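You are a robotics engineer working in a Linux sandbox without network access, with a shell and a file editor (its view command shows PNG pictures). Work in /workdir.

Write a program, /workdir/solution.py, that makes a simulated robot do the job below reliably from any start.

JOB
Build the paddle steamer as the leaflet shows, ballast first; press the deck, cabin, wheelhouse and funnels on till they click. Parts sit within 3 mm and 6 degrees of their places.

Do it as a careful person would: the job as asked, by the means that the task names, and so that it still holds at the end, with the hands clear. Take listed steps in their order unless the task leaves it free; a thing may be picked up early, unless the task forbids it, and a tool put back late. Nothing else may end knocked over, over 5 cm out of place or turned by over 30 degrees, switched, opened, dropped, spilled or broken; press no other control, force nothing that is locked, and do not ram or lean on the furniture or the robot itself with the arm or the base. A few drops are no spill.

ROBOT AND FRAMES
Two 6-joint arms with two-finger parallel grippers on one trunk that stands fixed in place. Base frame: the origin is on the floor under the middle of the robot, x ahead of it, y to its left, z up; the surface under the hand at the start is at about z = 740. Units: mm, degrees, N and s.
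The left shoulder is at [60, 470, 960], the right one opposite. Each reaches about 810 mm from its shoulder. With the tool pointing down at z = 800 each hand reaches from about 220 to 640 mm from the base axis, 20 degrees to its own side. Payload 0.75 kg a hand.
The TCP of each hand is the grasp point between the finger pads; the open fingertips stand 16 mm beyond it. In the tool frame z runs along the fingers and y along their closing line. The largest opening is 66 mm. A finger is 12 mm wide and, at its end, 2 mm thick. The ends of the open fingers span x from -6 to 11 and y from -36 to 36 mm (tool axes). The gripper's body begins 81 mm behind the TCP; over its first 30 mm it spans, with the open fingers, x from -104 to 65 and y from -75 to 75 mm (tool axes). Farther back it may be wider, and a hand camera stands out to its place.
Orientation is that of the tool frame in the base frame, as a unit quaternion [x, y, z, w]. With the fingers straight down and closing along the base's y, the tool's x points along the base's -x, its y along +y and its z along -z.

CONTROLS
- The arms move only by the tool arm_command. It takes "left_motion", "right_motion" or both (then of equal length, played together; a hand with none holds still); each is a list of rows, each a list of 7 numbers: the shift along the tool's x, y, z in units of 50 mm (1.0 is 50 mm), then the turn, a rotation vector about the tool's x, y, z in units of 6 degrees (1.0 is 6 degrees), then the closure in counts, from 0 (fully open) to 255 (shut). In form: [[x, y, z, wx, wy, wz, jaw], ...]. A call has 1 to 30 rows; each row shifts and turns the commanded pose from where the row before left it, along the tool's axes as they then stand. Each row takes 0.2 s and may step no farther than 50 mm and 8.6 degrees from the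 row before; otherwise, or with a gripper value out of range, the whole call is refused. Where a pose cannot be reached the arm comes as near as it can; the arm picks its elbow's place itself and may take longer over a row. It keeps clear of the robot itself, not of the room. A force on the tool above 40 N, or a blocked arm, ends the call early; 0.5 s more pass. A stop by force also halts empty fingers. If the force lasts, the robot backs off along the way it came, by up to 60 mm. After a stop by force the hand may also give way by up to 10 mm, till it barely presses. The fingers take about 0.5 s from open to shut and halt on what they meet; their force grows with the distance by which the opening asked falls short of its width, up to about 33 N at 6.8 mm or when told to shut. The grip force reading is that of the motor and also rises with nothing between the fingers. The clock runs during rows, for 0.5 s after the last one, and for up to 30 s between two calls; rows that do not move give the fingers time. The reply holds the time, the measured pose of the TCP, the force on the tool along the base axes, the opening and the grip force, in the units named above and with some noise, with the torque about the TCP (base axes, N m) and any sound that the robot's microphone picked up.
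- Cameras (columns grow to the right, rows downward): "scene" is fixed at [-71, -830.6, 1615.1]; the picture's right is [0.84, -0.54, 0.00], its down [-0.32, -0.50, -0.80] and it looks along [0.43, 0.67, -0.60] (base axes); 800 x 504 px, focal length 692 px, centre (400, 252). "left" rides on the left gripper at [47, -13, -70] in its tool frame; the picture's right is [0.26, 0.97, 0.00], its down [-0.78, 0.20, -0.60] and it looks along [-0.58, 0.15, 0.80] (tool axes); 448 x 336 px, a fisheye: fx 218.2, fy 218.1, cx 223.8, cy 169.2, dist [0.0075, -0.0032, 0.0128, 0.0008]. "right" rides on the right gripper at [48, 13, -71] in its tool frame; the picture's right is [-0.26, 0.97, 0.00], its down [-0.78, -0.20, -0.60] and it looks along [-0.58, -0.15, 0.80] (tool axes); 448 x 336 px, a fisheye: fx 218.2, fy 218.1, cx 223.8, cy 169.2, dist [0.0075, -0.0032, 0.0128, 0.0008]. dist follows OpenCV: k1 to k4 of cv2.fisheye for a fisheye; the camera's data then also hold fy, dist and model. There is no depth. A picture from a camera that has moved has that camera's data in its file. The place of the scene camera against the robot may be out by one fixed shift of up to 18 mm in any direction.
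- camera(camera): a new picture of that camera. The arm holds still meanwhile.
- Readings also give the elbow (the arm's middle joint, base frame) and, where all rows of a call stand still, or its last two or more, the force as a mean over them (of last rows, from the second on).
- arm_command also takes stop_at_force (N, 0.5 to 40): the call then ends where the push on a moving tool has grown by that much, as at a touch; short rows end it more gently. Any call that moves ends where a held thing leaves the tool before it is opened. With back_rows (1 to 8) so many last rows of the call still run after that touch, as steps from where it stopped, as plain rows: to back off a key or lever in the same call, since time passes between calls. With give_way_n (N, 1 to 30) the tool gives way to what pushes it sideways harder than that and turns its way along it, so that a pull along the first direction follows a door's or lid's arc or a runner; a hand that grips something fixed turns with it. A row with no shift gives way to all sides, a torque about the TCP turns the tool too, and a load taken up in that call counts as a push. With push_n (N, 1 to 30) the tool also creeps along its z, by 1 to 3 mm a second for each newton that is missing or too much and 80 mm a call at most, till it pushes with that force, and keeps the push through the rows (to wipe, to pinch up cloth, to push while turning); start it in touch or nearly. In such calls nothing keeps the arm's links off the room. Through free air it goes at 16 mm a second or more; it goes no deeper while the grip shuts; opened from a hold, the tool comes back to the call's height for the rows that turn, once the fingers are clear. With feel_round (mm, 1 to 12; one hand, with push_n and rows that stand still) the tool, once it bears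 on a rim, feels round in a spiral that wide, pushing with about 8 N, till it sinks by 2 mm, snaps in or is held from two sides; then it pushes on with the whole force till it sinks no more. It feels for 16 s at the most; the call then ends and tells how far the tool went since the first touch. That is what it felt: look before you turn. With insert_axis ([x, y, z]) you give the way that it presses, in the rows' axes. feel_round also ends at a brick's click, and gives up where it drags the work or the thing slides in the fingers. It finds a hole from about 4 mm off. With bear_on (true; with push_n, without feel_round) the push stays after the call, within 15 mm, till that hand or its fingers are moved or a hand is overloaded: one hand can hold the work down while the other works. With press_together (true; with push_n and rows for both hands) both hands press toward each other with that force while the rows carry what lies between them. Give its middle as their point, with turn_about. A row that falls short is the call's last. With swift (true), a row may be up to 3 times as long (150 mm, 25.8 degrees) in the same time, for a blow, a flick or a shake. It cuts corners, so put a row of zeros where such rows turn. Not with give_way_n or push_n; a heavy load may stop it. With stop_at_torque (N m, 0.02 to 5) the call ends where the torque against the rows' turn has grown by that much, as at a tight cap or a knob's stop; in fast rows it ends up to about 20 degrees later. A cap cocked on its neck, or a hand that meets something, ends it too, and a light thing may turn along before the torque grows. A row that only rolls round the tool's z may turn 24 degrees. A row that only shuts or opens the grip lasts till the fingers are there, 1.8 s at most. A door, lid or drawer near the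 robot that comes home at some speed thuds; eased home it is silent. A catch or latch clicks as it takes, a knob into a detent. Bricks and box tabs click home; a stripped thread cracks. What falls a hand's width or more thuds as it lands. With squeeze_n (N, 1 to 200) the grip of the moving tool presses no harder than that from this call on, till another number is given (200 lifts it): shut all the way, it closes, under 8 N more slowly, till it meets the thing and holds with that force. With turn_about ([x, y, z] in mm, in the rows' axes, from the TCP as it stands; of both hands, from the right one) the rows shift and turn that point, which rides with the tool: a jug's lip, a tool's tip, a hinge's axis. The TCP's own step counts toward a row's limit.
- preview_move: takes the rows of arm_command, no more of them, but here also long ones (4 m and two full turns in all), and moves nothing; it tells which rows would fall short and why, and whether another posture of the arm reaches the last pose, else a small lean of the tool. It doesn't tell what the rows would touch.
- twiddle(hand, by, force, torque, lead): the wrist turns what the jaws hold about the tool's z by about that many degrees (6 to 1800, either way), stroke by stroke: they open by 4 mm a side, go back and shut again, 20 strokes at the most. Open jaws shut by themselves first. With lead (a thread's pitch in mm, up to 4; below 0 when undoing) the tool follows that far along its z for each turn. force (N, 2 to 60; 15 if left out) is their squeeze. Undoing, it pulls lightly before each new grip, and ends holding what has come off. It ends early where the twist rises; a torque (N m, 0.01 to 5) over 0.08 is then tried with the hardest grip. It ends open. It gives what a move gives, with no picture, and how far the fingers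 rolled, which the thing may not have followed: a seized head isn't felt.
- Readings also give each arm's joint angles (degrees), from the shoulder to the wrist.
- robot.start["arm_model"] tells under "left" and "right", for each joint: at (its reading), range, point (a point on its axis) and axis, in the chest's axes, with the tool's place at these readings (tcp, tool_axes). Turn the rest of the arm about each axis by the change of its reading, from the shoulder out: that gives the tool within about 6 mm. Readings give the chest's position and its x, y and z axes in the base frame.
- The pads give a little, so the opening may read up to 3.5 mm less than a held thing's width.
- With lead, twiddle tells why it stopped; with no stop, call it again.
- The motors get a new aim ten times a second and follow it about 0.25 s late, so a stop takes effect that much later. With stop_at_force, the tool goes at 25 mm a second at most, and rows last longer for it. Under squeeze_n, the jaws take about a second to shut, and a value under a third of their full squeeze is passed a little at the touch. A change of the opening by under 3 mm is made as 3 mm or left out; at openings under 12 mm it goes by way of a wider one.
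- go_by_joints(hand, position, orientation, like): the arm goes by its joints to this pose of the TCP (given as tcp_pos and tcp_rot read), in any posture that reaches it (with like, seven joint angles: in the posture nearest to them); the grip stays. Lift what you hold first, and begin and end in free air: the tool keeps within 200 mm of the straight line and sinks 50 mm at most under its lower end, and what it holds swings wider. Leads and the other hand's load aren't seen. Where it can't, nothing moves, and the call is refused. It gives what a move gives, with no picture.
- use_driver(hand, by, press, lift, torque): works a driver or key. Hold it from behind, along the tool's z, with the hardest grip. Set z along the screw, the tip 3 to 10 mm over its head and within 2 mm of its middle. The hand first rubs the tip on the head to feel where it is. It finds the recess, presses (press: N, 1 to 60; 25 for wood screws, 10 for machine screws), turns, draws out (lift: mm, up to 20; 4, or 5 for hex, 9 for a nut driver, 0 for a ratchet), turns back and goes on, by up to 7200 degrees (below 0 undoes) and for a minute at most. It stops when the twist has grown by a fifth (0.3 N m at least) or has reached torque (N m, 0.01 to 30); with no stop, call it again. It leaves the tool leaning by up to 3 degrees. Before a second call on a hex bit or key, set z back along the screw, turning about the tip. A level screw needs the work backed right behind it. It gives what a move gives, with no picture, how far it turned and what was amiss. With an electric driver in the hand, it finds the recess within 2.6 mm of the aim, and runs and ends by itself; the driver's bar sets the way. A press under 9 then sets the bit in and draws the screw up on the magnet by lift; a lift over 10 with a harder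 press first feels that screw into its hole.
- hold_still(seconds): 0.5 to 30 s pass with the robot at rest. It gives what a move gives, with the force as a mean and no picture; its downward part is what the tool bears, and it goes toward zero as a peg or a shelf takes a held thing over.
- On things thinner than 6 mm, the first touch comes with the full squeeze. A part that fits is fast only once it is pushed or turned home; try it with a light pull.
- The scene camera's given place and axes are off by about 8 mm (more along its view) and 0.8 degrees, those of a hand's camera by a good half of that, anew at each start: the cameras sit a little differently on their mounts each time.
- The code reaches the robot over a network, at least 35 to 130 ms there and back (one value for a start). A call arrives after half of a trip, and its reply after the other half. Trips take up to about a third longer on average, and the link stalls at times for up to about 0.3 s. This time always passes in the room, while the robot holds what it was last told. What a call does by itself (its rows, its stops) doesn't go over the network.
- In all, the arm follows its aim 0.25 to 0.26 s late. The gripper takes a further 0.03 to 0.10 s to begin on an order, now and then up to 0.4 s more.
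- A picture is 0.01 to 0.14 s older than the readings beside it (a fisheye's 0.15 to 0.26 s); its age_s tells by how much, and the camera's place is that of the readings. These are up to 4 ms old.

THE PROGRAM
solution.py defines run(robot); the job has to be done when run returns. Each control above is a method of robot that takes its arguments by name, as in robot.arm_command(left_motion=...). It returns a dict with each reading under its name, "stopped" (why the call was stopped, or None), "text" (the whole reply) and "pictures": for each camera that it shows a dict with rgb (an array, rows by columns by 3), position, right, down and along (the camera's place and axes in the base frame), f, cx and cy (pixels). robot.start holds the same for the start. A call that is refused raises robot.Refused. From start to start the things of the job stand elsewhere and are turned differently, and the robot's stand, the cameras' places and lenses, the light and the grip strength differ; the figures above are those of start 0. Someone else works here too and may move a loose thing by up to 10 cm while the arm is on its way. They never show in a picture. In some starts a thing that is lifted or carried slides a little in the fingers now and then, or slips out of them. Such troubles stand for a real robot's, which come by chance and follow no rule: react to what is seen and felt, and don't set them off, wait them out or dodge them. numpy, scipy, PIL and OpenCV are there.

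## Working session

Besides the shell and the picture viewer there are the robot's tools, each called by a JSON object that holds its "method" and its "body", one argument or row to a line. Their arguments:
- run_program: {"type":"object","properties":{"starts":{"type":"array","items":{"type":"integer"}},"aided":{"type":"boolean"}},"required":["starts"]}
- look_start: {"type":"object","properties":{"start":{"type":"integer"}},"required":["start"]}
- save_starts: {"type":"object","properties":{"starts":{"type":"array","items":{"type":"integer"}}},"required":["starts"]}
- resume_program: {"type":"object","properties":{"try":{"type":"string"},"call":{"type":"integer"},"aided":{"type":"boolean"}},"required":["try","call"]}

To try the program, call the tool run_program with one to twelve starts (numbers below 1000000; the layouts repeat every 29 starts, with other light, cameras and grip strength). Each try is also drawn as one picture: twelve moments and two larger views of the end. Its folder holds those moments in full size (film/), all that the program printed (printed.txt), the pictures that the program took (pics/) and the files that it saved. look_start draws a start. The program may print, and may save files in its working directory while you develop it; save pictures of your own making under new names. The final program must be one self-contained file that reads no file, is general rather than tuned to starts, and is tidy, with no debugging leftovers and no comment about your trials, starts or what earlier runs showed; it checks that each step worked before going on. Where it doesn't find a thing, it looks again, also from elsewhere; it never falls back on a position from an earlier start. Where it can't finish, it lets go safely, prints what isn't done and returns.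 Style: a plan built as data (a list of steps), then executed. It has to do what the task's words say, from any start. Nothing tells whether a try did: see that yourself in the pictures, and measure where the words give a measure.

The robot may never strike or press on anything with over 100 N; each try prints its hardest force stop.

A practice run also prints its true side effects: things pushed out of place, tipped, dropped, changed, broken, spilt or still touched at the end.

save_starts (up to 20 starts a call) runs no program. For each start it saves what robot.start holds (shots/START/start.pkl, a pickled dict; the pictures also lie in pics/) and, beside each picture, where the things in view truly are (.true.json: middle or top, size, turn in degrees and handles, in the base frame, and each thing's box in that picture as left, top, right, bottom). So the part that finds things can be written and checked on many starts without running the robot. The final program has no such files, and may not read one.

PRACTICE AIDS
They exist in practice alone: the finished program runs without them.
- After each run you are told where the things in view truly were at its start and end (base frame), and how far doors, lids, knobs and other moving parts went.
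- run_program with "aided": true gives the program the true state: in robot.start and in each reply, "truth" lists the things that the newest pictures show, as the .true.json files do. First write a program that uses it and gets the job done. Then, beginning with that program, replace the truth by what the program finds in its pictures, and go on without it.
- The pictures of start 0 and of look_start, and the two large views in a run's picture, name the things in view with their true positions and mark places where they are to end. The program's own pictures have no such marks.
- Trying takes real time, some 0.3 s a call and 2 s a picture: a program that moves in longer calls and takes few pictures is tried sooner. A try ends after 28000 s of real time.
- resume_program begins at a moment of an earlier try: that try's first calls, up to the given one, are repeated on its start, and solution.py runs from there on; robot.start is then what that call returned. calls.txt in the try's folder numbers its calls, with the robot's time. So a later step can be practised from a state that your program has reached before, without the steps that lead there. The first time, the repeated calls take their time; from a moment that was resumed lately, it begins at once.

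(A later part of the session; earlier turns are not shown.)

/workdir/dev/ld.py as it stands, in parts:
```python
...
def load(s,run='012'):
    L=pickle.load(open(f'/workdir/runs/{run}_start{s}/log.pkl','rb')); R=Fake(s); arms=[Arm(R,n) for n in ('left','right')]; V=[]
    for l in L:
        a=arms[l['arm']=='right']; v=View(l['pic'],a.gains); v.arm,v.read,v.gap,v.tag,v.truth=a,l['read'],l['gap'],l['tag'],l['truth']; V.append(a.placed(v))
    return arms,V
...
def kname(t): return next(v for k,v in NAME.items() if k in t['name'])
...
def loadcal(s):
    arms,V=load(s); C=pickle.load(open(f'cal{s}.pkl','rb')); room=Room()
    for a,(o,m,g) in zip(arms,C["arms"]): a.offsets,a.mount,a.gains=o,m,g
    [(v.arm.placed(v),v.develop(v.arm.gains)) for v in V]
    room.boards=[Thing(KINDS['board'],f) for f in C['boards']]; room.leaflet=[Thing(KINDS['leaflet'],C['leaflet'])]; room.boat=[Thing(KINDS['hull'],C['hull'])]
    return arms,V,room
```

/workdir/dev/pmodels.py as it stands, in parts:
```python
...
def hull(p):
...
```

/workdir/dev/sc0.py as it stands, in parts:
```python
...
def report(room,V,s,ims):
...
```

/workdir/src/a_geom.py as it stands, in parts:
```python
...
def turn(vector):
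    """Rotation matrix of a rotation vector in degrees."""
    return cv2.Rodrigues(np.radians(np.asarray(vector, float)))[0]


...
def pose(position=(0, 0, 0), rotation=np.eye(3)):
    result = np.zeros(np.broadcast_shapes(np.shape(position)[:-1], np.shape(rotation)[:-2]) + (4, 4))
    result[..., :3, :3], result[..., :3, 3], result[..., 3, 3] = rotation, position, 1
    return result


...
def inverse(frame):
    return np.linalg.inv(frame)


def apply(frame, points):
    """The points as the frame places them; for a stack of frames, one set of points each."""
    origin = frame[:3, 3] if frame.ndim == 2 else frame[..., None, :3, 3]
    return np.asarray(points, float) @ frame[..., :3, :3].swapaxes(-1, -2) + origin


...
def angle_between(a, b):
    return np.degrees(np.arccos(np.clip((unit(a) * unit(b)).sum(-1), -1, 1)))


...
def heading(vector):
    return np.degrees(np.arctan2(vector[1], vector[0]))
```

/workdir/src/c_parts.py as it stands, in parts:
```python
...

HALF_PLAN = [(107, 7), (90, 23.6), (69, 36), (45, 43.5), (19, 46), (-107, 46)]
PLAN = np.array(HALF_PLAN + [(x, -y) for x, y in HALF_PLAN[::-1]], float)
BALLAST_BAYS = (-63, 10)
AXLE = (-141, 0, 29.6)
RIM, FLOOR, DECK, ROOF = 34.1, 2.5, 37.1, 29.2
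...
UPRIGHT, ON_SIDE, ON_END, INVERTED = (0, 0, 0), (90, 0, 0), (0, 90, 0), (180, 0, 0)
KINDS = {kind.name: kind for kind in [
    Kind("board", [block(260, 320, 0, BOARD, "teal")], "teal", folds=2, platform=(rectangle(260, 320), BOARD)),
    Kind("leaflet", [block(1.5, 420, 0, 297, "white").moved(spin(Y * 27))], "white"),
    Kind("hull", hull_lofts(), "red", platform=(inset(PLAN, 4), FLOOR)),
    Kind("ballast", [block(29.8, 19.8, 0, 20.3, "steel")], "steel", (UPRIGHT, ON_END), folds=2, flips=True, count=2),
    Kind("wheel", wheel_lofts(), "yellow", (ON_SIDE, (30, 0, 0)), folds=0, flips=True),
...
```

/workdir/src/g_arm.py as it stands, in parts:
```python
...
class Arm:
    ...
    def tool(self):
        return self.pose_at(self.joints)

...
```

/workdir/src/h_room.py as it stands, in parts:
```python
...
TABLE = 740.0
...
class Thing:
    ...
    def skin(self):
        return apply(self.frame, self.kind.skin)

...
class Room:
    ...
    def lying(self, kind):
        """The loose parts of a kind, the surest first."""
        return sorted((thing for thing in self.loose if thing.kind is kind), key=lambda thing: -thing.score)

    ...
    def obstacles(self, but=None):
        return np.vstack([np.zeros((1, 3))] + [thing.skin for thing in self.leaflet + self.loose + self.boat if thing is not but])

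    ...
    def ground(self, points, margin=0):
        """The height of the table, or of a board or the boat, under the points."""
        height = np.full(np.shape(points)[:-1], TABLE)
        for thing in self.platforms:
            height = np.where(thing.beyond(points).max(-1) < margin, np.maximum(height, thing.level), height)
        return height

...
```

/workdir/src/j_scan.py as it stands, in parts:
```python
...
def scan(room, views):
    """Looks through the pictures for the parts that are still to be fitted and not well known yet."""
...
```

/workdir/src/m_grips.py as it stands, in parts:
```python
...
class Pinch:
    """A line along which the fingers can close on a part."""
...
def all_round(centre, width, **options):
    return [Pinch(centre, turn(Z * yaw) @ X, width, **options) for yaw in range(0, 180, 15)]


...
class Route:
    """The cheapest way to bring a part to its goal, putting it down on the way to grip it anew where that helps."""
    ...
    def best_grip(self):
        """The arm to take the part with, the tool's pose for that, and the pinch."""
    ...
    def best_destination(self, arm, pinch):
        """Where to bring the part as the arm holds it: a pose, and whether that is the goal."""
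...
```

```bash
cd /workdir; cat src/m_grips.py; cat dev/core.py dev/fake.py dev/ld.py dev/s0.py dev/sc0.py dev/sc.sh dev/t_survey.py
```

```text
# ---------------------------------------------------------------- how to take hold of the parts

PAD = np.array([3.4, 0, 16])        # the middle of the fingertips, in the tool's axes
REGRIP = 2.5                        # what it costs to put a part down and take it again


@dataclass
class Pinch:
    """A line along which the fingers can close on a part."""
    centre: tuple
    axis: np.ndarray
    width: float
    depth: float = 5        # how far the fingertips reach beyond the line
    cost: float = 0
    rough: bool = False     # good enough to move the part on the table, not to fit it


def wall_pinches():
    middle = inset(PLAN, 1.75)
    walls = [(a + (b - a) * share, unit(b - a)) for a, b in zip(middle, np.roll(middle, -1, 0))
             for share in ((0.1, 0.25, 0.5, 0.75, 0.9) if np.linalg.norm(b - a) > 100 else (0.5,))]
    return [Pinch((*at, RIM - 9), np.cross(Z, [*along, 0]), 3.5, 6, np.linalg.norm(at + [15, 0]) / 30 - 1.4) for at, along in walls]


def all_round(centre, width, **options):
    return [Pinch(centre, turn(Z * yaw) @ X, width, **options) for yaw in range(0, 180, 15)]


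PINCHES = {
    "hull": wall_pinches(),
    "ballast": [Pinch((0, 0, 15), Y, 19.8), Pinch((0, 0, 15), X, 29.8, cost=0.5), Pinch((7, 0, 11), Y, 19.8, cost=1)],
    "wheel": [Pinch((18, 0, 0), Z, 50.6), Pinch((0, 0, 23.6), X, 52, cost=3, rough=True)],
    "deck": [Pinch((-14, 0, 8), Y, 38.3), Pinch((6, 0, 8), Y, 38.3, cost=0.6), *all_round((78, 0, 9.5), 16.2, depth=4, cost=1, rough=True)],
    "barrel": [Pinch((0, 0, 19), Y, 20.2)],
    "lifebuoy": [Pinch((0, 0, 4.9), Y, 30, depth=3)],
    "cabin": [Pinch((0, 0, 17), Y, 45.5), Pinch((28.3, 0, 36), X, 20.3, 3, 2, True), Pinch((10, 17, 14.6), Z, ROOF, 5, 2, True),
              Pinch((10, -17, 14.6), Z, ROOF, 5, 2, True), *all_round((-4, 0, 38), 12.7, depth=4, cost=1, rough=True)],
    "funnel": [Pinch((0, 0, 26), Y, 20)],
    "wheelhouse": [Pinch((0, 0, 17), Y, 35.5), Pinch((0, 0, 17), X, 27.4, cost=0.3), Pinch((0, 8, 15), Z, 30, cost=2, rough=True)],
    "mast": [Pinch((0, 0, 42), Y, 12), Pinch((0, 0, 60), Y, 12, cost=0.3)],
    "funnel top": [Pinch((0, 0, 8.5), Y, 22, depth=4.5)],
    "pennant": [Pinch((0, 0, 13), Y, 12), Pinch((0, 0, 10.9), Z, 21.8, 3, 1, True),
                *(Pinch((0, 0, 14), turn(Z * yaw) @ X, 12, -1, 2, True) for yaw in (-34, 34))],
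}


class Grips:
    """All the tool poses, in a part's axes, with which its pinches can be made."""

    def __init__(self, kind):
        frames, pinches = [], []
        for pinch, sign, pitch in itertools.product(PINCHES[kind.name], (1, -1), np.arange(0, 360, 7.5)):
            y, z = sign * pinch.axis, -X if abs(pinch.axis[2]) > 0.5 else -Z
            rotation = np.c_[np.cross(y, z), y, z] @ turn(Y * pitch)
            frames.append(pose(pinch.centre + rotation @ (pinch.depth * Z - PAD), rotation))
            pinches.append(pinch)
        free = clearance(np.array(frames), np.array([pinch.width + 3 for pinch in pinches]), kind.skin) > 0
        self.frames, self.pinches = np.array(frames)[free], [pinch for pinch, ok in zip(pinches, free) if ok]
        self.widths, self.costs, self.rough = np.array([(pinch.width, pinch.cost, pinch.rough) for pinch in self.pinches]).T


def effort(room, arm, frames, grips, openings, fussy=1, points=None):
    """What it costs to have the tool in each grip on a part in each of the poses; infinite where it cannot be done."""
    tilt, slope = (np.degrees(np.arccos(np.clip(-frames[:, 2, :3] @ grips[:, :3, axis].T, -1, 1))) for axis in (2, 1))
    slope, result = abs(slope - 90), np.full(tilt.shape, np.inf)
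    row, column = np.nonzero((tilt < 54) & (slope < 26))
    tools = frames[row] @ grips[column]
    costs = arm.strain(tools) + arm.strain(shifted(tools, 15 * Z - 15 * tools[:, :3, 2]))
    costs += fussy * (tilt[row, column] / 50) ** 2 + (slope[row, column] / 22) ** 2
    row, column, tools, costs = (values[np.isfinite(costs)] for values in (row, column, tools, costs))
    corners = gripper_corners(tools, openings[column])
    tips, body = room.headroom(corners[:, :4]), room.headroom(corners[:, 4:])
    costs += np.where((tips > 0.4) & (body > 4), np.exp(-tips / 1.5) + 2 * np.exp(-body / 8), np.inf)
    if points is not None:
        possible = np.isfinite(costs)
        spare = clearance(tools[possible], openings[column[possible]], points)
        costs[possible] += np.where(spare > 0.8, 3 * np.exp(-spare / 3.5), np.inf)
    result[row, column] = costs
    return result


def free_spots(room, arm, thing):
    """A few places on the bare table, well within the arm's reach, where a part can be put down."""
    spots = np.array([[x, y * arm.side, TABLE] for x in range(240, 600, 20) for y in range(0, 561, 20)], float)
    radius = thing.kind.shape.radius
    free = cKDTree(room.obstacles(thing)[:, :2]).query(spots[:, :2])[0] - radius
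    worth = np.minimum(free, 110) - 0.35 * abs(np.linalg.norm((spots - arm.shoulder)[:, :2], axis=1) - 360)
    worth[(free < 25) | (room.ground(spots, radius + 8) > TABLE) | (spots[:, 0] < TABLE_FROM[0] + 45 + radius)] = -np.inf
    chosen = []
    while len(chosen) < 3 and np.isfinite(worth.max()):
        chosen.append(spots[worth.argmax()])
        worth[np.linalg.norm(spots - chosen[-1], axis=1) < 70] = -np.inf
    return chosen


class Route:
    """The cheapest way to bring a part to its goal, putting it down on the way to grip it anew where that helps."""

    def __init__(self, room, arms, thing, goal, fitting):
        self.room, self.arms, self.thing, self.fitting = room, arms, thing, fitting
        kind = thing.kind
        self.grips, self.twins = Grips(kind), kind.twins()
        self.goals = goal @ self.twins
        self.stops = {arm: [kind.resting(turn(Z * yaw) @ turn(rest), spot) for spot in free_spots(room, arm, thing)
                            for rest in kind.rests if rest != INVERTED and (kind.name, rest) not in UNSTEADY
                            for yaw in range(0, 360 if kind.folds or rest != UPRIGHT else 1, 15 * (1 + (not kind.folds)))]
                      for arm in arms}
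        self.onward, self.from_stop = {}, {}
        for arm in arms:
            direct = self.at_goal(arm, self.grips.frames, self.grips.widths, self.grips.rough).min(0)
            at_stops = self.at_stops(arm, self.grips.frames, self.grips.widths).min(1)
            self.onward[arm] = direct + self.grips.costs
            for _ in range(3):
                self.from_stop[arm] = (at_stops + self.onward[arm]).min(1) + REGRIP
                by_stop = (at_stops + self.from_stop[arm][:, None]).min(0, initial=np.inf)
                self.onward[arm] = np.minimum(direct, by_stop) + self.grips.costs

    def near(self, frame):
        points = self.room.obstacles(self.thing)
        return points[np.linalg.norm(points - frame[:3, 3], axis=1) < 330]

    def at_goal(self, arm, grips, widths, rough):
        costs = effort(self.room, arm, self.goals, grips, widths + 7, 1 + 8 * self.fitting, self.near(self.goals[0]))
        return np.where(rough * self.fitting > 0, np.inf, costs)

    def at_stops(self, arm, grips, widths):
        frames = np.reshape([stop @ self.twins for stop in self.stops[arm]], (-1, 4, 4))
        return effort(self.room, arm, frames, grips, widths + 10).reshape(-1, len(self.twins), len(grips))

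    def best_grip(self):
        """The arm to take the part with, the tool's pose for that, and the pinch."""
        frames, best = self.thing.frame @ self.twins, (np.inf,)
        for arm in self.arms:
            useful = np.flatnonzero(np.isfinite(self.onward[arm]))
            costs = effort(self.room, arm, frames, self.grips.frames[useful], self.grips.widths[useful] + 10, 1,
                           self.near(self.thing.frame)) + self.onward[arm][useful]
            if costs.size and costs.min() < best[0]:
                twin, grip = np.unravel_index(costs.argmin(), costs.shape)
                best = (costs.min(), arm, frames[twin], self.grips.frames[useful[grip]], self.grips.pinches[useful[grip]])
        if len(best) == 1:
            raise Mishap(f"the {self.thing.kind.name} cannot be gripped where it lies")
        self.cost = best[0]  # DEV
        return best[1:]

    def best_destination(self, arm, pinch):
        """Where to bring the part as the arm holds it: a pose, and whether that is the goal."""
        grip, width = inverse(arm.grip)[None], np.array([pinch.width])
        direct = self.at_goal(arm, grip, width, pinch.rough)[:, 0]
        by_stop = self.at_stops(arm, grip, width)[..., 0] + self.from_stop[arm][:, None]
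        for number in np.argsort(by_stop, None)[:np.sum(by_stop < direct.min())]:
            frame = self.stops[arm][number // len(self.twins)] @ self.twins[number % len(self.twins)]
            if clearance(frame @ grip, width + 10, self.near(frame))[0] > 12:
                return frame, False
        if np.isinf(direct.min()):
            raise Mishap(f"the {self.thing.kind.name} cannot be brought anywhere as it is held")
        return self.goals[direct.argmin()], True


UNSTEADY = {("mast", UPRIGHT), ("wheel", (30, 0, 0)), ("funnel top", ON_SIDE)}
import glob as _g
for _f in sorted(_g.glob('/workdir/src/[a-z]_*.py')):
    exec(compile(open(_f).read(),_f,'exec'),globals())
import pickle, json, time, sys, os
np.set_printoptions(suppress=True,precision=2,linewidth=200)
def sheet(ims,cols,out='/workdir/v/m.png'):
    ims=list(ims)
    while len(ims)%cols: ims.append(ims[0]*0)
    cv2.imwrite(out,np.vstack([np.hstack(ims[i:i+cols]) for i in range(0,len(ims),cols)])[...,::-1])
def plot(series,title='',w=500,h=380,line=False):
    """series: list of (x,y,colour)"""
    im=np.full((h,w,3),255,'u1'); xs=np.concatenate([np.ravel(s[0]) for s in series]); ys=np.concatenate([np.ravel(s[1]) for s in series])
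    x0,x1,y0,y1=xs.min(),xs.max()+1e-9,ys.min(),ys.max()+1e-9; f=lambda x,y:(int(45+(x-x0)/(x1-x0)*(w-55)),int(h-25-(y-y0)/(y1-y0)*(h-45)))
    for t in np.linspace(0,1,5):
        a=f(x0+t*(x1-x0),y0); b=f(x0,y0+t*(y1-y0)); cv2.line(im,a,(a[0],20),(225,)*3); cv2.line(im,b,(w-10,b[1]),(225,)*3)
        cv2.putText(im,f'{x0+t*(x1-x0):.3g}',(a[0]-18,h-8),0,.4,0); cv2.putText(im,f'{y0+t*(y1-y0):.2f}',(1,b[1]+4),0,.4,0)
    for x,y,c in series:
        P=[f(a,b) for a,b in zip(np.ravel(x),np.ravel(y))]
        for p in P: cv2.circle(im,p,2,c,-1)
        if line: cv2.polylines(im,[np.array(P)],False,c)
    cv2.putText(im,title,(50,14),0,.5,0); return im
from core import *
class Fake:
    """perfect robot for dry runs"""
    def __init__(s,start=0):
        s.start=pickle.load(open(f'/workdir/shots/{start}/start.pkl','rb')); s.start['truth']=pickle.load(open('/workdir/allt.pkl','rb'))[start]
        s.r=dict(s.start); s.t=0; s.n=0
        s.a={h:Arm(s,h) for h in ('left','right')}; s.T={h:s.a[h].tool for h in s.a}
    def reply(s,h):
        a=s.a[h]; T=s.T[h]; q=a.joints_for(T)*[-a.side,1,1,-a.side,1,-a.side]; s.n+=1
        s.r={**s.r,h+'_tcp_pos':T[:3,3].tolist(),h+'_tcp_rot':Rotation.from_matrix(T[:3,:3]).as_quat().tolist(),h+'_joint angles':list(np.insert(q,2,0)),'stopped':None,'text':''}
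        return s.r
    def go_by_joints(s,hand,position,orientation,like): s.T[hand]=pose(position,Rotation.from_quat(orientation).as_matrix()); return s.reply(hand)
    def arm_command(s,**k):
        (key,rows),=k.items(); h=key.split('_')[0]; s.t+=.2*len(rows)+.6
        for r in rows:
            r=np.array(r); assert np.linalg.norm(r[:3])<=1 and np.linalg.norm(r[3:6])*6<=8.6
            s.T[h]=s.T[h]@pose(r[:3]*50,turn(r[3:6]*6))
        return s.reply(h)
    def camera(s,camera):
        T=s.T[camera]; print(camera,round(s.t),T[:3,3],s.a[camera].joints_for(T).round(),'tilt',angle_between(T[:3,2],-Z).round()); return s.start
from core import *
from fake import Fake
def load(s,run='012'):
    L=pickle.load(open(f'/workdir/runs/{run}_start{s}/log.pkl','rb')); R=Fake(s); arms=[Arm(R,n) for n in ('left','right')]; V=[]
    for l in L:
        a=arms[l['arm']=='right']; v=View(l['pic'],a.gains); v.arm,v.read,v.gap,v.tag,v.truth=a,l['read'],l['gap'],l['tag'],l['truth']; V.append(a.placed(v))
    return arms,V
NAME={'hull':'hull','ballast':'ballast','wheelhouse':'wheelhouse','paddle':'wheel','funnel top':'funnel top','lifebuoy':'lifebuoy','barrel':'barrel','mast':'mast','pennant':'pennant','deck':'deck','cabin':'cabin','steamer funnel':'funnel'}
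def kname(t): return next(v for k,v in NAME.items() if k in t['name'])
def draw(view,items,sc=2,others=(),gamma=.8,col=(255,0,255),img=None):
    im=img if img is not None else cv2.resize((255*(view.rgb.clip(0,255)/255)**gamma).astype('u1'),None,fx=sc,fy=sc,interpolation=cv2.INTER_CUBIC)
    for sh,T in items:
        e=Edges(view,sh,T,[b for b in [*items,*others] if b[1] is not T],3000)
        for p in (e.pixels+.5)*sc-.5: cv2.circle(im,(int(round(p[0])),int(round(p[1]))),0 if sc<3 else 1,col,-1)
    return im
def zoom(v,items,centre,half,n=300,others=(),gamma=.8,text=''):
    z=unit(np.array(centre)-v.eye); r=unit(np.cross(v.frame[:3,1],z)); d=np.cross(z,r)
    dist=np.linalg.norm(np.array(centre)-v.eye)
    w=View(dict(rgb=np.zeros((n,n,3)),f=n/2/half*dist,cx=n/2,cy=n/2)); w.frame=pose(v.eye,np.c_[r,d,z]); w.fingers=v.fingers
    g=np.stack(np.meshgrid(np.arange(n),np.arange(n)),-1); uv=v.project(v.eye+w.rays(g)*100).astype('f4')
    im=cv2.remap(v.rgb,uv,None,cv2.INTER_CUBIC); im=(255*(im.clip(0,255)/255)**gamma).astype('u1')
    for k,(sh,T) in enumerate(items):
        e=Edges(w,sh,T,[b for b in [*items,*others] if b[1] is not T],3000)
        for p in e.pixels: cv2.rectangle(im,(int(round(p[0]-.5)),int(round(p[1]-.5))),(int(round(p[0]+.5)),int(round(p[1]+.5))),(255,0,255) if k==0 else (0,255,255),-1)
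    cv2.putText(im,text,(3,14),0,.45,(255,255,0)); return im
def loadcal(s):
    arms,V=load(s); C=pickle.load(open(f'cal{s}.pkl','rb')); room=Room()
    for a,(o,m,g) in zip(arms,C["arms"]): a.offsets,a.mount,a.gains=o,m,g
    [(v.arm.placed(v),v.develop(v.arm.gains)) for v in V]
    room.boards=[Thing(KINDS['board'],f) for f in C['boards']]; room.leaflet=[Thing(KINDS['leaflet'],C['leaflet'])]; room.boat=[Thing(KINDS['hull'],C['hull'])]
    return arms,V,room
from ld import *
for s in map(int,sys.argv[1:]):
    t=time.time(); arms,V=load(s); S=[]; hull=None
    for a in arms:
        mine=[v for v in V if v.arm is a]; M0=a.mount; balance_white(a,mine[4:]); find_mount(a,mine[4:]); [(a.placed(v),v.develop(a.gains)) for v in mine]
        for v in mine[:4]:
            g=guesses(v,KINDS['hull'],v.project(hull_spot([v])),90,TABLE); hull=hull or Thing(KINDS['hull'],g[0])
            S+=sighting(v,hull,g,doubt(15,5),FAR)
    calibrate(arms,S); [v.arm.placed(v) for v in V]
    T=[x for v in V for x in v.truth if 'hull' in x['name']][-1]
    def rep():
        E,P=calibrate.info; print(s,'  n',len(E),'rms',np.sqrt((E**2).mean()).round(2),'max',abs(E).max(1).round(1),'hull err',apply(hull.frame,[-24,0,0])[:2]-T['centre'][:2],round(heading(hull.frame[:3,0])-T['yaw'],1),round(time.time()-t,1)); return P
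    rep(); B=find_boards(V); print('  boards',[difference(b.frame,pose())[[0,1,5]] for b in B])
    S=[x for v in V for b in B+[hull] for x in sighting(v,b,[b.frame],doubt(4,1.5),MEDIUM)]
    calibrate(arms,S); [v.arm.placed(v) for v in V]; print(rep())
    lf=find_leaflet(V)
    pickle.dump(dict(arms=[(a.offsets,a.mount,a.gains) for a in arms],boards=[b.frame for b in B],leaflet=lf.frame,hull=hull.frame,S=[(V.index(v),l.kind.name,(B+[hull]).index(l),r,w) for v,l,r,w in S]),open(f'cal{s}.pkl','wb'))
from ld import *
ALL=pickle.load(open('/workdir/allt.pkl','rb'))
def report(room,V,s,ims):
    T={}
    for v in V:
        for t in v.truth: T[(kname(t),*t['centre'])]=t
    T=list(T.values()); P=[]
    for th in room.loose+room.boat:
        c=[t for t in T if kname(t)==th.kind.name]; t=min(c,key=lambda t:np.linalg.norm(t['centre']-th.middle)) if c else None
        P.append((th,t if t and np.linalg.norm(t['centre']-th.middle)<28 else None))
    A=np.array([th.middle[:2] for th,t in P if t]); B=np.array([t['centre'][:2] for th,t in P if t]); M=np.linalg.lstsq(np.c_[A,np.ones(len(A))],B,rcond=None)[0]
    out=[]
    for th,t in P:
        tilt=angle_between(th.frame[:3,2],Z); tilt=abs(90-tilt) if th.kind.name=='wheel' else tilt
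        if t:
            e=np.r_[np.r_[th.middle[:2],1]@M,th.middle[2]]-t['centre']; dt=min(abs(tilt-t['tilt']),abs(180-tilt-t['tilt']) if th.kind.flips else 999)
            dy=(heading(th.frame[:3,0])-t['yaw']+180/(th.kind.folds or 1))%(360/(th.kind.folds or 1))-180/(th.kind.folds or 1) if th.kind.folds and t['tilt']<40 else 0
            bad=abs(e).max()>(3.5 if th.kind.name!='deck' else 6) or dt>6 or abs(dy)>8
            out.append(f"{th.kind.name[-6:]} {th.score:.2f}/{getattr(th,'q',0):.2f}"+(f" BAD {e.round()} tilt {tilt:.0f}/{t['tilt']} dy {dy:.0f}" if bad else ''))
        else: bad=th.kind.name!='funnel' or th.score<1.3; out.append(f"EXTRA {th.kind.name} {th.score:.2f}/{th.q:.2f} {th.middle.round()}")
        if (bad or th.score<1.02) and hasattr(th,'views'): ims+=[zoom(v,[th.solid],th.middle,th.kind.shape.radius*1.8,200,text=f'{s} {th.kind.name} {th.score:.2f}') for v in (th.views*3)[:3]]
    print(s,'; '.join(out),'MISSING',[(kname(t),t['centre']) for t in T if not any(t is u for _,u in P)])
if __name__=='__main__':
  ims=[]
  for s in map(int,sys.argv[2:]):
    arms,V,room=loadcal(s); t=time.time()
    scan(room,V)
    report(room,V,s,ims); print('  time',round(time.time()-t))
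  sheet(ims[:45] or [np.zeros((200,200,3),'u1')],9,f'/workdir/v/{sys.argv[1]}.png')
cd /workdir/dev; export OMP_NUM_THREADS=1 OPENBLAS_NUM_THREADS=1; (python sc0.py m 1 8 10 14 > a.txt 2>&1 &  python sc0.py n 2 16 19 23 > b.txt 2>&1; wait); cat a.txt b.txt; python -c "
import cv2,numpy as np
cv2.imwrite('../v/m.png',np.vstack([cv2.imread('../v/m.png'),cv2.imread('../v/n.png')]))"
def run(robot):
    room=Room(); arms=[Arm(robot,n) for n in ('left','right')]; log=[]
    T=robot.start['truth']; T=T if isinstance(T,list) else T['things']
    hull=[t for t in T if 'hull' in t['name']]; hc=np.array(hull[0]['centre']) if hull else np.array([500,0,760.])
    def snap(a,tag):
        r=robot.camera(camera=a.name); log.append(dict(arm=a.name,tag=tag,pic=r['pictures'][a.name],read=a.read,gap=a.gap,truth=r.get('truth')))
    park(room,arms[1])
    for a in arms:
        s=a.side; earlier=[]
        for t,d in [(hc,170)]*4+[(np.array([x,y*s,TABLE]),235) for x,y in ((560,230),(720,260),(700,450),(520,450),(310,450),(330,200))]:
            c,tool=viewpoint(room,a,t,d,earlier,TABLE+(125 if d>200 else 90)); earlier.append(tool)
            travel(room,a,tool,TABLE+(120 if d>200 else 85)); snap(a,'hull' if d<200 else 'survey')
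        park(room,a)
    pickle.dump(log,open('log.pkl','wb'))
```

```bash
cd /workdir/dev; export OMP_NUM_THREADS=1 OPENBLAS_NUM_THREADS=1; cat > mkroom.py <<'EOF'
from ld import *
from sc0 import report
for s in map(int,sys.argv[1:]):
    arms,V,room=loadcal(s); scan(room,V); report(room,V,s,[])
    pickle.dump([(t.kind.name,t.frame,t.score) for t in room.loose],open(f'room{s}.pkl','wb'))
EOF
(python mkroom.py 1 8 10 14 > a.txt 2>&1 &  python mkroom.py 2 16 19 23 > b.txt 2>&1; wait); cat a.txt b.txt
```

```text
1 deck 1.40/0.70; cabin 1.59/0.69; lhouse 1.41/0.56; wheel 1.28/0.53; febuoy 1.10/0.60; febuoy 1.30/0.67; EXTRA funnel 1.47/0.79 [ 679. -304.  758.]; funnel 1.26/0.62; barrel 0.81/0.32 BAD [3. 1. 2.] tilt 17/0 dy 0; barrel 1.01/0.35; mast 1.27/0.55; ennant 0.98/0.47; el top 1.43/0.70; el top 1.43/0.69; allast 1.22/0.46; allast 1.23/0.40; hull 2.00/0.00 MISSING []
8 deck 1.45/0.74; cabin 1.59/0.73; lhouse 1.31/0.59; wheel 1.34/0.55; febuoy 1.30/0.63; febuoy 1.28/0.63; funnel 1.45/0.64; EXTRA funnel 1.22/0.53 [ 658. -286.  771.]; barrel 1.03/0.41; barrel 0.95/0.38; mast 0.95/0.47; ennant 0.96/0.45; el top 1.31/0.60; el top 1.41/0.65; allast 1.30/0.48; allast 1.33/0.47; hull 2.00/0.00 MISSING []
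10 deck 1.42/0.71; cabin 1.53/0.74; lhouse 1.55/0.66; wheel 1.43/0.60; febuoy 1.21/0.55; febuoy 1.14/0.50; EXTRA funnel 1.12/0.43 [ 671. -272.  771.]; funnel 1.36/0.61; barrel 1.17/0.45; barrel 1.11/0.34; mast 0.93/0.38; ennant 1.27/0.52; el top 1.06/0.42; el top 1.09/0.41 BAD [-1. -0.  4.] tilt 90/0 dy 0; allast 1.21/0.48; allast 1.13/0.44; hull 2.00/0.00 MISSING []
14 deck 1.46/0.74; cabin 1.53/0.72; lhouse 1.35/0.57; wheel 1.51/0.63; febuoy 1.34/0.66; febuoy 1.34/0.66; EXTRA funnel 1.41/0.63 [ 666. -230.  758.]; funnel 1.53/0.72; barrel 1.31/0.50; barrel 0.90/0.39; mast 0.99/0.50; ennant 1.57/0.72; el top 1.51/0.68; el top 1.52/0.69; allast 1.37/0.58; allast 1.20/0.46; hull 2.00/0.00 MISSING []
2 deck 1.46/0.75; cabin 1.42/0.63; lhouse 1.43/0.58; wheel 1.57/0.69; febuoy 1.15/0.57; febuoy 1.14/0.57; funnel 1.55/0.72; funnel 1.48/0.71; barrel 1.16/0.45; barrel 1.12/0.42; mast 1.06/0.46; ennant 1.47/0.67; el top 1.52/0.69; el top 1.48/0.68; allast 1.18/0.44; allast 1.11/0.40; hull 2.00/0.00 MISSING []
16 deck 1.49/0.80; cabin 1.58/0.72; lhouse 1.29/0.58; wheel 1.52/0.67; febuoy 1.25/0.53; febuoy 1.32/0.55; funnel 1.38/0.68; EXTRA funnel 1.35/0.67 [ 631. -336.  758.]; barrel 1.24/0.47; barrel 1.23/0.48; mast 0.76/0.30; ennant 1.01/0.44; el top 1.12/0.53; el top 1.02/0.48; allast 1.24/0.52; allast 1.26/0.50 BAD [-1.  0. -1.] tilt 0/90 dy 0; hull 2.00/0.00 MISSING []
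19 deck 1.45/0.75; cabin 1.72/0.79; lhouse 1.40/0.57; wheel 1.53/0.67; febuoy 1.28/0.63; febuoy 1.19/0.61; funnel 1.50/0.75; funnel 1.26/0.64; barrel 1.35/0.54; barrel 1.08/0.46; mast 1.15/0.51; ennant 1.32/0.58 BAD [-0. -0.  1.] tilt 82/90 dy 0; el top 1.51/0.71; el top 1.27/0.63; allast 1.32/0.46; allast 1.31/0.56; hull 2.00/0.00 MISSING []
23 deck 1.51/0.82; cabin 1.61/0.72; lhouse 1.45/0.60; wheel 1.24/0.55 BAD [-1.  1.  1.] tilt 0/34 dy 0; febuoy 1.11/0.56; febuoy 1.10/0.58; EXTRA funnel 1.45/0.66 [ 680. -238.  758.]; funnel 1.43/0.62; barrel 1.06/0.34 BAD [1. 2. 2.] tilt 10/0 dy 0; barrel 1.12/0.41 BAD [ 5. -9. -8.] tilt 0/0 dy 0; mast 0.91/0.39; ennant 0.77/0.28; el top 1.31/0.54; el top 1.32/0.56; allast 1.27/0.49; allast 1.51/0.58 BAD [-0.  1. -0.] tilt 0/90 dy 0; hull 2.00/0.00 MISSING []
```

View /workdir/start0/pics/000_scene.png

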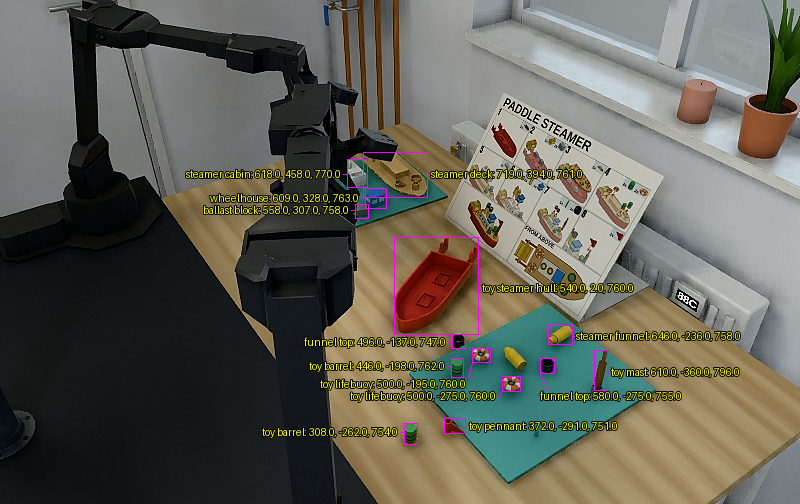

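```bash
cd /workdir; cat > src/n_plan.py <<'EOF'
# ---------------------------------------------------------------- the plan


@dataclass
class Step:
    name: str
    kind: str
    on: str = None          # the earlier step whose part carries this one
    at: tuple = (0, 0, 0)   # its place, in that part's axes
    entry: float = 0        # how far above that place it first meets its socket or peg
    click: bool = False
    turned: tuple = UPRIGHT

    @property
    def place(self):
        return pose(self.at, turn(self.turned))


PLAN_STEPS = [
    Step("hull", "hull"),
    Step("fore ballast", "ballast", "hull", (BALLAST_BAYS[1], 0, FLOOR), 6.5),
    Step("aft ballast", "ballast", "hull", (BALLAST_BAYS[0], 0, FLOOR), 6.5),
    Step("paddle wheel", "wheel", "hull", AXLE, 17, turned=ON_SIDE),
    Step("deck", "deck", "hull", (0, 0, DECK), 7, click=True),
    Step("port barrel", "barrel", "deck", (44, 22, 0), 6.6),
    Step("starboard barrel", "barrel", "deck", (44, -22, 0), 6.6),
    Step("port lifebuoy", "lifebuoy", "deck", (-88, 24, 0), 16.2),
    Step("starboard lifebuoy", "lifebuoy", "deck", (-88, -24, 0), 16.2),
    Step("cabin", "cabin", "deck", (-24, 0, 0), 16, click=True),
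    Step("aft funnel", "funnel", "cabin", (-31.2, 0, ROOF), 14.8, click=True),
    Step("fore funnel", "funnel", "cabin", (-4, 0, ROOF), 14.8, click=True),
    Step("wheelhouse", "wheelhouse", "cabin", (28.3, 0, ROOF), 9.3, click=True),
    Step("mast", "mast", "deck", (78, 0, 0), 16),
    Step("aft funnel top", "funnel top", "aft funnel", (0, 0, 35.6), 10.4),
    Step("fore funnel top", "funnel top", "fore funnel", (0, 0, 35.6), 10.4),
    Step("pennant", "pennant", "mast", (0, 0, 70.3), 25.7),
]


def berth(room, hull):
    """A place for the hull at which both hands reach it from above, clear of the other parts."""
    places = np.array([pose([x, y, TABLE], turn(Z * -90)) for x in range(260, 321, 10) for y in (-50, -40, -30)])
    others = cKDTree(room.obstacles(hull)[:, :2])
    outlines = apply(places, hull.kind.skin[::5])
    free = others.query(outlines[..., :2])[0].min(1) * (room.ground(outlines, 6).max(1) == TABLE)
    return places[(np.minimum(free, 45) - 0.3 * np.linalg.norm(places[:, :2, 3] - [280, -40], axis=1)).argmax()]
EOF
sed -i 's/\bPLAN\b/OUTLINE/g; s/HALF_PLAN/HALF_OUTLINE/g' src/c_parts.py src/m_grips.py; sed -i 's/PLAN_STEPS/PLAN/' src/n_plan.py; grep -n "PLAN\|OUTLINE" src/*.py | cut -c1-120
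cat > dev/r0.py <<'EOF'
from ld import *
for s in map(int,sys.argv[1:]):
    arms,V,room=loadcal(s); del V
    room.loose=[Thing(KINDS[k],f,score=sc) for k,f,sc in pickle.load(open(f'room{s}.pkl','rb'))]+room.boat; room.boat=[]
    done={}; out=[]
    for st in PLAN:
        th=room.lying(KINDS[st.kind])[0]; t=time.time(); txt=st.kind[-6:]+':'
        goal=done[st.on].frame@st.place if st.on else berth(room,th)
        try:
          for hop in range(5):
            R=Route(room,arms,th,goal,bool(st.on)); arm,fr,grip,pinch=R.best_grip(); tool=fr@grip
            arm.grip=inverse(grip); dest,final=R.best_destination(arm,pinch); th.frame=dest
            txt+=f" {arm.name[0]}{R.cost:.1f} t{angle_between(tool[:3,2],-Z):.0f}>{angle_between((dest@grip)[:3,2],-Z):.0f}"
            if final: break
        except Mishap as e: txt+=' !!'+str(e)
        th.frame=goal; room.loose.remove(th); room.boat.append(th); done[st.name]=th
        out.append(txt+f' ({time.time()-t:.0f}s)')
    print(s,done['hull'].frame[:2,3],'; '.join(out))
EOF
cd dev; export OMP_NUM_THREADS=1 OPENBLAS_NUM_THREADS=1; (python r0.py 1 8 10 14 > a.txt 2>&1 &  python r0.py 2 16 19 23 > b.txt 2>&1; wait); cat a.txt b.txt
```

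```text
src/c_parts.py:4:HALF_OUTLINE = [(107, 7), (90, 23.6), (69, 36), (45, 43.5), (19, 46), (-107, 46)]
src/c_parts.py:5:OUTLINE = np.array(HALF_OUTLINE + [(x, -y) for x, y in HALF_OUTLINE[::-1]], float)
src/c_parts.py:17:    inner = inset(OUTLINE, 3.5)
src/c_parts.py:18:    lofts = [stack([(OUTLINE * [0.955, 0.85], 0), (OUTLINE, 22), (OUTLINE, RIM), (inner, RIM), (inset(
src/c_parts.py:31:    lofts = [stack([(OUTLINE, -3), (OUTLINE, 0)], "tan"), block(80.3, 38.3, 0, 16, "tan", -24), tube(8
src/c_parts.py:126:    Kind("hull", hull_lofts(), "red", platform=(inset(OUTLINE, 4), FLOOR)),
src/c_parts.py:129:    Kind("deck", deck_lofts(), "tan", least=1.2, platform=(OUTLINE, 0), foot=7),
src/m_grips.py:19:    middle = inset(OUTLINE, 1.75)
src/n_plan.py:19:PLAN = [
1 [280. -40.] hull: r0.7 t23>23 (0s); allast: l1.7 t7>8 (1s); allast: l1.1 t0>0 (1s); wheel: l1.6 t0>0 (1s); deck: !!the deck cannot be gripped where it lies (1s); barrel: r0.4 t0>0 (1s); barrel: r1.4 t10>8 (1s); febuoy: r2.1 t0>0 (0s); febuoy: r2.0 t0>0 (0s); cabin: l1.6 t8>8 (1s); funnel: !!the funnel cannot be gripped where it lies (0s); funnel: !!the funnel cannot be gripped where it lies (0s); lhouse: !!the wheelhouse cannot be gripped where it lies (0s); mast: r0.0 t0>0 (1s); el top: r1.2 t19>8 (1s); el top: r0.9 t0>0 (1s); ennant: r0.4 t0>0 (0s)
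8 [280. -40.] hull: r1.2 t15>15 (0s); allast: l1.2 t0>0 (1s); allast: l1.5 t20>0 (1s); wheel: l1.6 t0>0 (1s); deck: l4.9 t30>30 l0.0 t0>0 (1s); barrel: r0.4 t0>0 (1s); barrel: r0.4 t0>0 (1s); febuoy: r2.1 t0>0 (0s); febuoy: r2.0 t0>0 (0s); cabin: l1.2 t8>8 (1s); funnel: r7.3 t38>53 r0.3 t0>0 (1s); funnel: r1.6 t15>15 (0s); lhouse: !!the wheelhouse cannot be gripped where it lies (0s); mast: r0.0 t0>0 (1s); el top: r0.9 t0>0 (1s); el top: r1.6 t8>8 (1s); ennant: r5.0 t0>0 r0.4 t0>0 (0s)
10 [280. -40.] hull: l0.1 t0>0 (0s); allast: l1.2 t0>0 (1s); allast: l1.1 t0>0 (1s); wheel: l1.6 t0>0 (1s); deck: !!the deck cannot be gripped where it lies (0s); barrel: r0.4 t0>0 (1s); barrel: r0.4 t0>0 (1s); febuoy: r2.1 t0>0 (0s); febuoy: r2.0 t0>0 (0s); cabin: l0.6 t10>0 (1s); funnel: !!the funnel cannot be gripped where it lies (0s); funnel: r2.7 t23>23 (0s); lhouse: !!the wheelhouse cannot be gripped where it lies (0s); mast: r0.0 t0>0 (1s); el top: r9.9 t45>45 (1s); el top: r2.4 t15>15 (1s); ennant: r0.4 t0>0 (0s)
14 [280. -40.] hull: l0.9 t23>23 (0s); allast: l1.2 t0>0 (1s); allast: l2.0 t8>8 (0s); wheel: l1.6 t0>0 (1s); deck: l5.0 t31>30 l0.0 t0>0 (1s); barrel: r0.4 t0>0 (1s); barrel: r8.1 t0>0 r6.2 t38>53 r0.4 t0>0 (2s); febuoy: r2.1 t0>0 (0s); febuoy: r2.0 t0>0 (0s); cabin: l0.4 t1>0 (1s); funnel: r9.6 t17>8 r5.1 t38>53 r0.3 t0>0 (1s); funnel: r9.2 t30>30 r5.1 t38>53 r0.3 t0>0 (1s); lhouse: !!the wheelhouse cannot be gripped where it lies (0s); mast: r0.0 t0>0 (1s); el top: r1.3 t7>8 (1s); el top: r0.9 t0>0 (1s); ennant: r0.4 t0>0 (0s)
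2 [280. -40.] hull: r0.4 t15>15 (1s); allast: l1.2 t0>0 (1s); allast: l1.1 t0>0 (1s); wheel: l1.6 t0>0 (1s); deck: l8.7 t45>45 l0.0 t0>0 (1s); barrel: r8.1 t0>0 r5.5 t38>53 r0.4 t0>0 (2s); barrel: r5.9 t37>53 r0.4 t0>0 (1s); febuoy: r2.1 t0>0 (0s); febuoy: r2.0 t0>0 (0s); cabin: l4.0 t8>8 l0.4 t0>0 (2s); funnel: r8.8 t15>0 r5.1 t38>53 r0.3 t0>0 (1s); funnel: r7.9 t0>0 r5.1 t38>53 r0.3 t0>0 (1s); lhouse: !!the wheelhouse cannot be gripped where it lies (0s); mast: r0.0 t0>0 (1s); el top: r0.9 t0>0 (1s); el top: r0.9 t0>0 (1s); ennant: r0.4 t0>0 (0s)
16 [280. -40.] hull: r0.1 t0>0 (1s); allast: l2.0 t7>8 (1s); allast: l1.5 t0>0 (1s); wheel: l1.6 t0>0 (1s); deck: !!the deck cannot be gripped where it lies (0s); barrel: r0.4 t0>0 (1s); barrel: r0.4 t0>0 (1s); febuoy: r2.1 t0>0 (0s); febuoy: r2.0 t0>0 (0s); cabin: l1.2 t8>8 (1s); funnel: !!the funnel cannot be gripped where it lies (0s); funnel: r9.0 t15>0 r5.1 t38>53 r0.3 t0>0 (1s); lhouse: !!the wheelhouse cannot be gripped where it lies (0s); mast: r0.0 t0>0 (1s); el top: r1.2 t19>8 (1s); el top: r0.9 t0>0 (1s); ennant: r0.7 t8>8 (0s)
19 [280. -40.] hull: l0.3 t15>15 (0s); allast: l1.2 t0>0 (1s); allast: l1.1 t0>0 (0s); wheel: l1.6 t0>0 (1s); deck: l5.4 t37>38 l0.0 t0>0 (1s); barrel: r0.4 t0>0 (1s); barrel: r0.4 t0>0 (1s); febuoy: r2.1 t0>0 (0s); febuoy: r2.0 t0>0 (0s); cabin: l1.2 t0>0 (1s); funnel: r7.8 t0>0 r5.1 t38>53 r0.3 t0>0 (1s); funnel: r5.5 t37>53 r0.3 t0>0 (1s); lhouse: !!the wheelhouse cannot be gripped where it lies (0s); mast: r0.0 t0>0 (1s); el top: r1.4 t7>8 (1s); el top: r0.9 t0>0 (1s); ennant: r9.4 t42>45 r0.4 t0>0 (0s)
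23 [280. -40.] hull: l0.3 t15>15 (0s); allast: l1.2 t0>0 (1s); allast: l1.1 t0>0 (1s); wheel: l1.6 t0>0 (1s); deck: l5.5 t38>38 l0.0 t0>0 (1s); barrel: r0.4 t0>0 (1s); barrel: r0.4 t10>0 (1s); febuoy: r2.1 t0>0 (0s); febuoy: r2.0 t0>0 (0s); cabin: l1.8 t1>0 (1s); funnel: !!the funnel cannot be gripped where it lies (0s); funnel: r3.4 t23>23 (0s); lhouse: !!the wheelhouse cannot be gripped where it lies (0s); mast: r0.0 t0>0 (1s); el top: r1.1 t0>0 (1s); el top: r1.2 t7>8 (1s); ennant: r0.4 t0>0 (0s)
```

```bash
cd /workdir/dev; export OMP_NUM_THREADS=1 OPENBLAS_NUM_THREADS=1; python - <<'EOF'
from core import *
A=pickle.load(open('../allt.pkl','rb'))
from ld import kname
for s in range(29):
    T=A[s]; o=[]
    for t in T:
        k=kname(t); c=np.array(t['centre'],float); sh=np.array([60,470*np.sign(c[1])]); d=c[:2]-sh
        if k=='deck': o.append(f"deck {c} r{np.linalg.norm(d):.0f} rel{(t['yaw']-heading(d)+180)%360-180:.0f}")
        elif k!='hull' and np.linalg.norm(d)>590: o.append(f"{k} r{np.linalg.norm(d):.0f} rel{(t['yaw']-heading(d)+180)%360-180:.0f} t{t['tilt']}")
    print(s,'; '.join(o))
EOF
```

```text
0 deck [719. 394. 761.] r663 rel-87; funnel r631 rel163 t90
1 deck [743. 308. 761.] r702 rel-74; wheelhouse r644 rel-17 t0; funnel r646 rel84 t90
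2 deck [734. 274. 761.] r702 rel-86; cabin r594 rel-90 t0; wheelhouse r630 rel44 t0; funnel r603 rel-69 t90
3 funnel top r624 rel126 t0; deck [749. 373. 761.] r696 rel-82; funnel r648 rel-133 t90
4 deck [744. 393. 761.] r688 rel-75
5 deck [732. 406. 761.] r675 rel-86; wheelhouse r618 rel12 t0; funnel r654 rel-116 t90
6 funnel top r598 rel-27 t0; deck [729. 392. 761.] r674 rel-91; funnel r647 rel-53 t90
7 funnel top r653 rel41 t0; deck [724. 345. 761.] r676 rel-73; funnel r602 rel-118 t90
8 funnel top r609 rel-112 t0; deck [726. 385. 761.] r671 rel-96
9 deck [707. 325. 761.] r663 rel-93; funnel r641 rel-111 t0
10 funnel top r616 rel78 t0; deck [739. 358. 761.] r688 rel-82; funnel r672 rel49 t90
11 funnel top r625 rel78 t0; deck [748. 317. 761.] r705 rel-65; wheelhouse r650 rel-56 t0
12 deck [720. 263. 761.] r692 rel-73; wheelhouse r622 rel-63 t0; funnel r625 rel-106 t0
13 deck [758. 390. 761.] r703 rel-77; wheelhouse r620 rel-91 t0; funnel r654 rel-153 t90
14 ballast r602 rel-0 t0; deck [727. 365. 761.] r675 rel-84; funnel r624 rel60 t90
15 ballast r603 rel-130 t0; deck [717. 328. 761.] r672 rel-61; wheelhouse r628 rel-50 t0; funnel r598 rel105 t90
16 deck [730. 262. 761.] r702 rel-74; wheelhouse r656 rel131 t0
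17 deck [740. 367. 761.] r688 rel-81; funnel r661 rel-136 t90; funnel r613 rel-130 t90
18 funnel top r639 rel167 t0; deck [712. 406. 761.] r655 rel-80
19 deck [737. 364. 761.] r685 rel-87; funnel r667 rel167 t90
20 funnel top r606 rel143 t0; deck [720. 363. 761.] r669 rel-81; funnel r671 rel50 t90
21 funnel top r627 rel-14 t0; deck [731. 269. 761.] r700 rel-82; cabin r590 rel-86 t0; wheelhouse r612 rel-74 t0
22 deck [743. 375. 761.] r690 rel-97; cabin r596 rel-104 t0; funnel r650 rel160 t90
23 deck [739. 402. 761.] r682 rel-87; wheelhouse r609 rel62 t0; funnel r660 rel-115 t0
24 deck [724. 302. 761.] r685 rel-75; wheelhouse r627 rel98 t0; funnel r625 rel-106 t0
25 deck [762. 379. 761.] r708 rel-79; cabin r594 rel-82 t0; wheelhouse r630 rel15 t0; funnel r626 rel-9 t90
26 deck [747. 364. 761.] r695 rel-90; cabin r593 rel-96 t0; wheelhouse r594 rel-83 t0
27 deck [720. 263. 761.] r692 rel-73; wheelhouse r610 rel75 t0; funnel r648 rel155 t90
28 deck [707. 342. 761.] r660 rel-81; wheelhouse r593 rel-151 t0; funnel r644 rel176 t90
```

```bash
cd /workdir; python - <<'EOF'
import re
p='src/m_grips.py'; s=open(p).read()
s=s.replace('''    "deck": [Pinch((-14, 0, 8), Y, 38.3), Pinch((6, 0, 8), Y, 38.3, cost=0.6), *all_round((78, 0, 9.5), 16.2, depth=4, cost=1, rough=True)],
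''','''    "deck": [Pinch((-14, 0, 8), Y, 38.3), Pinch((6, 0, 8), Y, 38.3, cost=0.6), *all_round((78, 0, 9.5), 16.2, 4, 1, True),
             *all_round((-88, 24, 9.5), 8.6, 4, 2.5, True), *all_round((-88, -24, 9.5), 8.6, 4, 2.5, True)],
''')
s=s.replace('''def all_round(centre, width, **options):
    return [Pinch(centre, turn(Z * yaw) @ X, width, **options) for yaw in range(0, 180, 15)]''','''def all_round(centre, *details):
    return [Pinch(centre, turn(Z * yaw) @ X, *details) for yaw in range(0, 180, 15)]''')
s=s.replace("*all_round((-4, 0, 38), 12.7, depth=4, cost=1, rough=True)]","*all_round((-4, 0, 38), 12.7, 4, 1, True)]")
s=s.replace('''"funnel": [Pinch((0, 0, 26), Y, 20)],''','''"funnel": [Pinch((0, 0, 26), Y, 20), Pinch((0, 0, 22), Y, 20, 2.5, 1), Pinch((0, 0, 23), Z, 46, 0, 3, True)],''')
s=s.replace('''Pinch((0, 0, 17), Y, 35.5), Pinch((0, 0, 17), X, 27.4, cost=0.3)''','''Pinch((0, 0, 17), Y, 37), Pinch((0, 0, 17), X, 29, cost=0.3)''')
open(p,'w').write(s)
EOF
cd dev; export OMP_NUM_THREADS=1 OPENBLAS_NUM_THREADS=1; (python r0.py 1 8 10 14 > a.txt 2>&1 &  python r0.py 2 16 19 23 > b.txt 2>&1; wait); cat a.txt b.txt | tr ';' '\n' | grep "deck\|funnel\|lhouse\|!!" | tr '\n' ';' | sed 's/; deck/\n deck/g'
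```

```text
 deck: l6.0 t30>30 l0.0 t0>0 (3s); funnel: r10.7 t21>15 r5.1 t38>53 r0.3 t0>0 (3s); funnel: r11.0 t30>0 r5.1 t38>53 r0.3 t0>0 (3s); lhouse: l2.6 t23>23 (0s)
 deck: l4.9 t30>30 l0.0 t0>0 (3s); funnel: r7.3 t38>53 r0.3 t0>0 (2s); funnel: r1.6 t15>15 (1s); lhouse: l0.6 t8>8 (0s)
 deck: l5.9 t30>30 l0.0 t0>0 (3s); funnel: r12.8 t40>38 r5.1 t38>53 r0.3 t0>0 (3s); funnel: r2.7 t23>23 (1s); lhouse: l0.6 t7>8 (0s)
 deck: l5.0 t31>30 l0.0 t0>0 (2s); funnel: r9.6 t17>8 r5.1 t38>53 r0.3 t0>0 (3s); funnel: r9.2 t30>30 r5.1 t38>53 r0.3 t0>0 (3s); lhouse: l1.2 t19>0 (0s)
 deck: l6.6 t30>30 l0.0 t0>0 (3s); funnel: r8.8 t15>0 r5.1 t38>53 r0.3 t0>0 (3s); funnel: r7.9 t0>0 r5.1 t38>53 r0.3 t0>0 (3s); lhouse: l3.1 t23>23 (0s)
 deck: l5.9 t30>30 l0.0 t0>0 (2s); funnel: r12.0 t0>0 r5.1 t38>53 r0.3 t0>0 (3s); funnel: r9.0 t15>0 r5.1 t38>53 r0.3 t0>0 (3s); lhouse: l4.9 t37>38 l0.3 t0>0 (1s)
 deck: l5.4 t37>38 l0.0 t0>0 (2s); funnel: r7.8 t0>0 r5.1 t38>53 r0.3 t0>0 (3s); funnel: r5.5 t37>53 r0.3 t0>0 (2s); lhouse: l0.3 t0>0 (0s)
 deck: l5.5 t38>38 l0.0 t0>0 (3s); funnel: r10.4 t27>23 r5.1 t38>53 r0.3 t0>0 (3s); funnel: r3.4 t23>23 (1s); lhouse: l3.4 t15>15 l0.3 t0>0 (1s);
```

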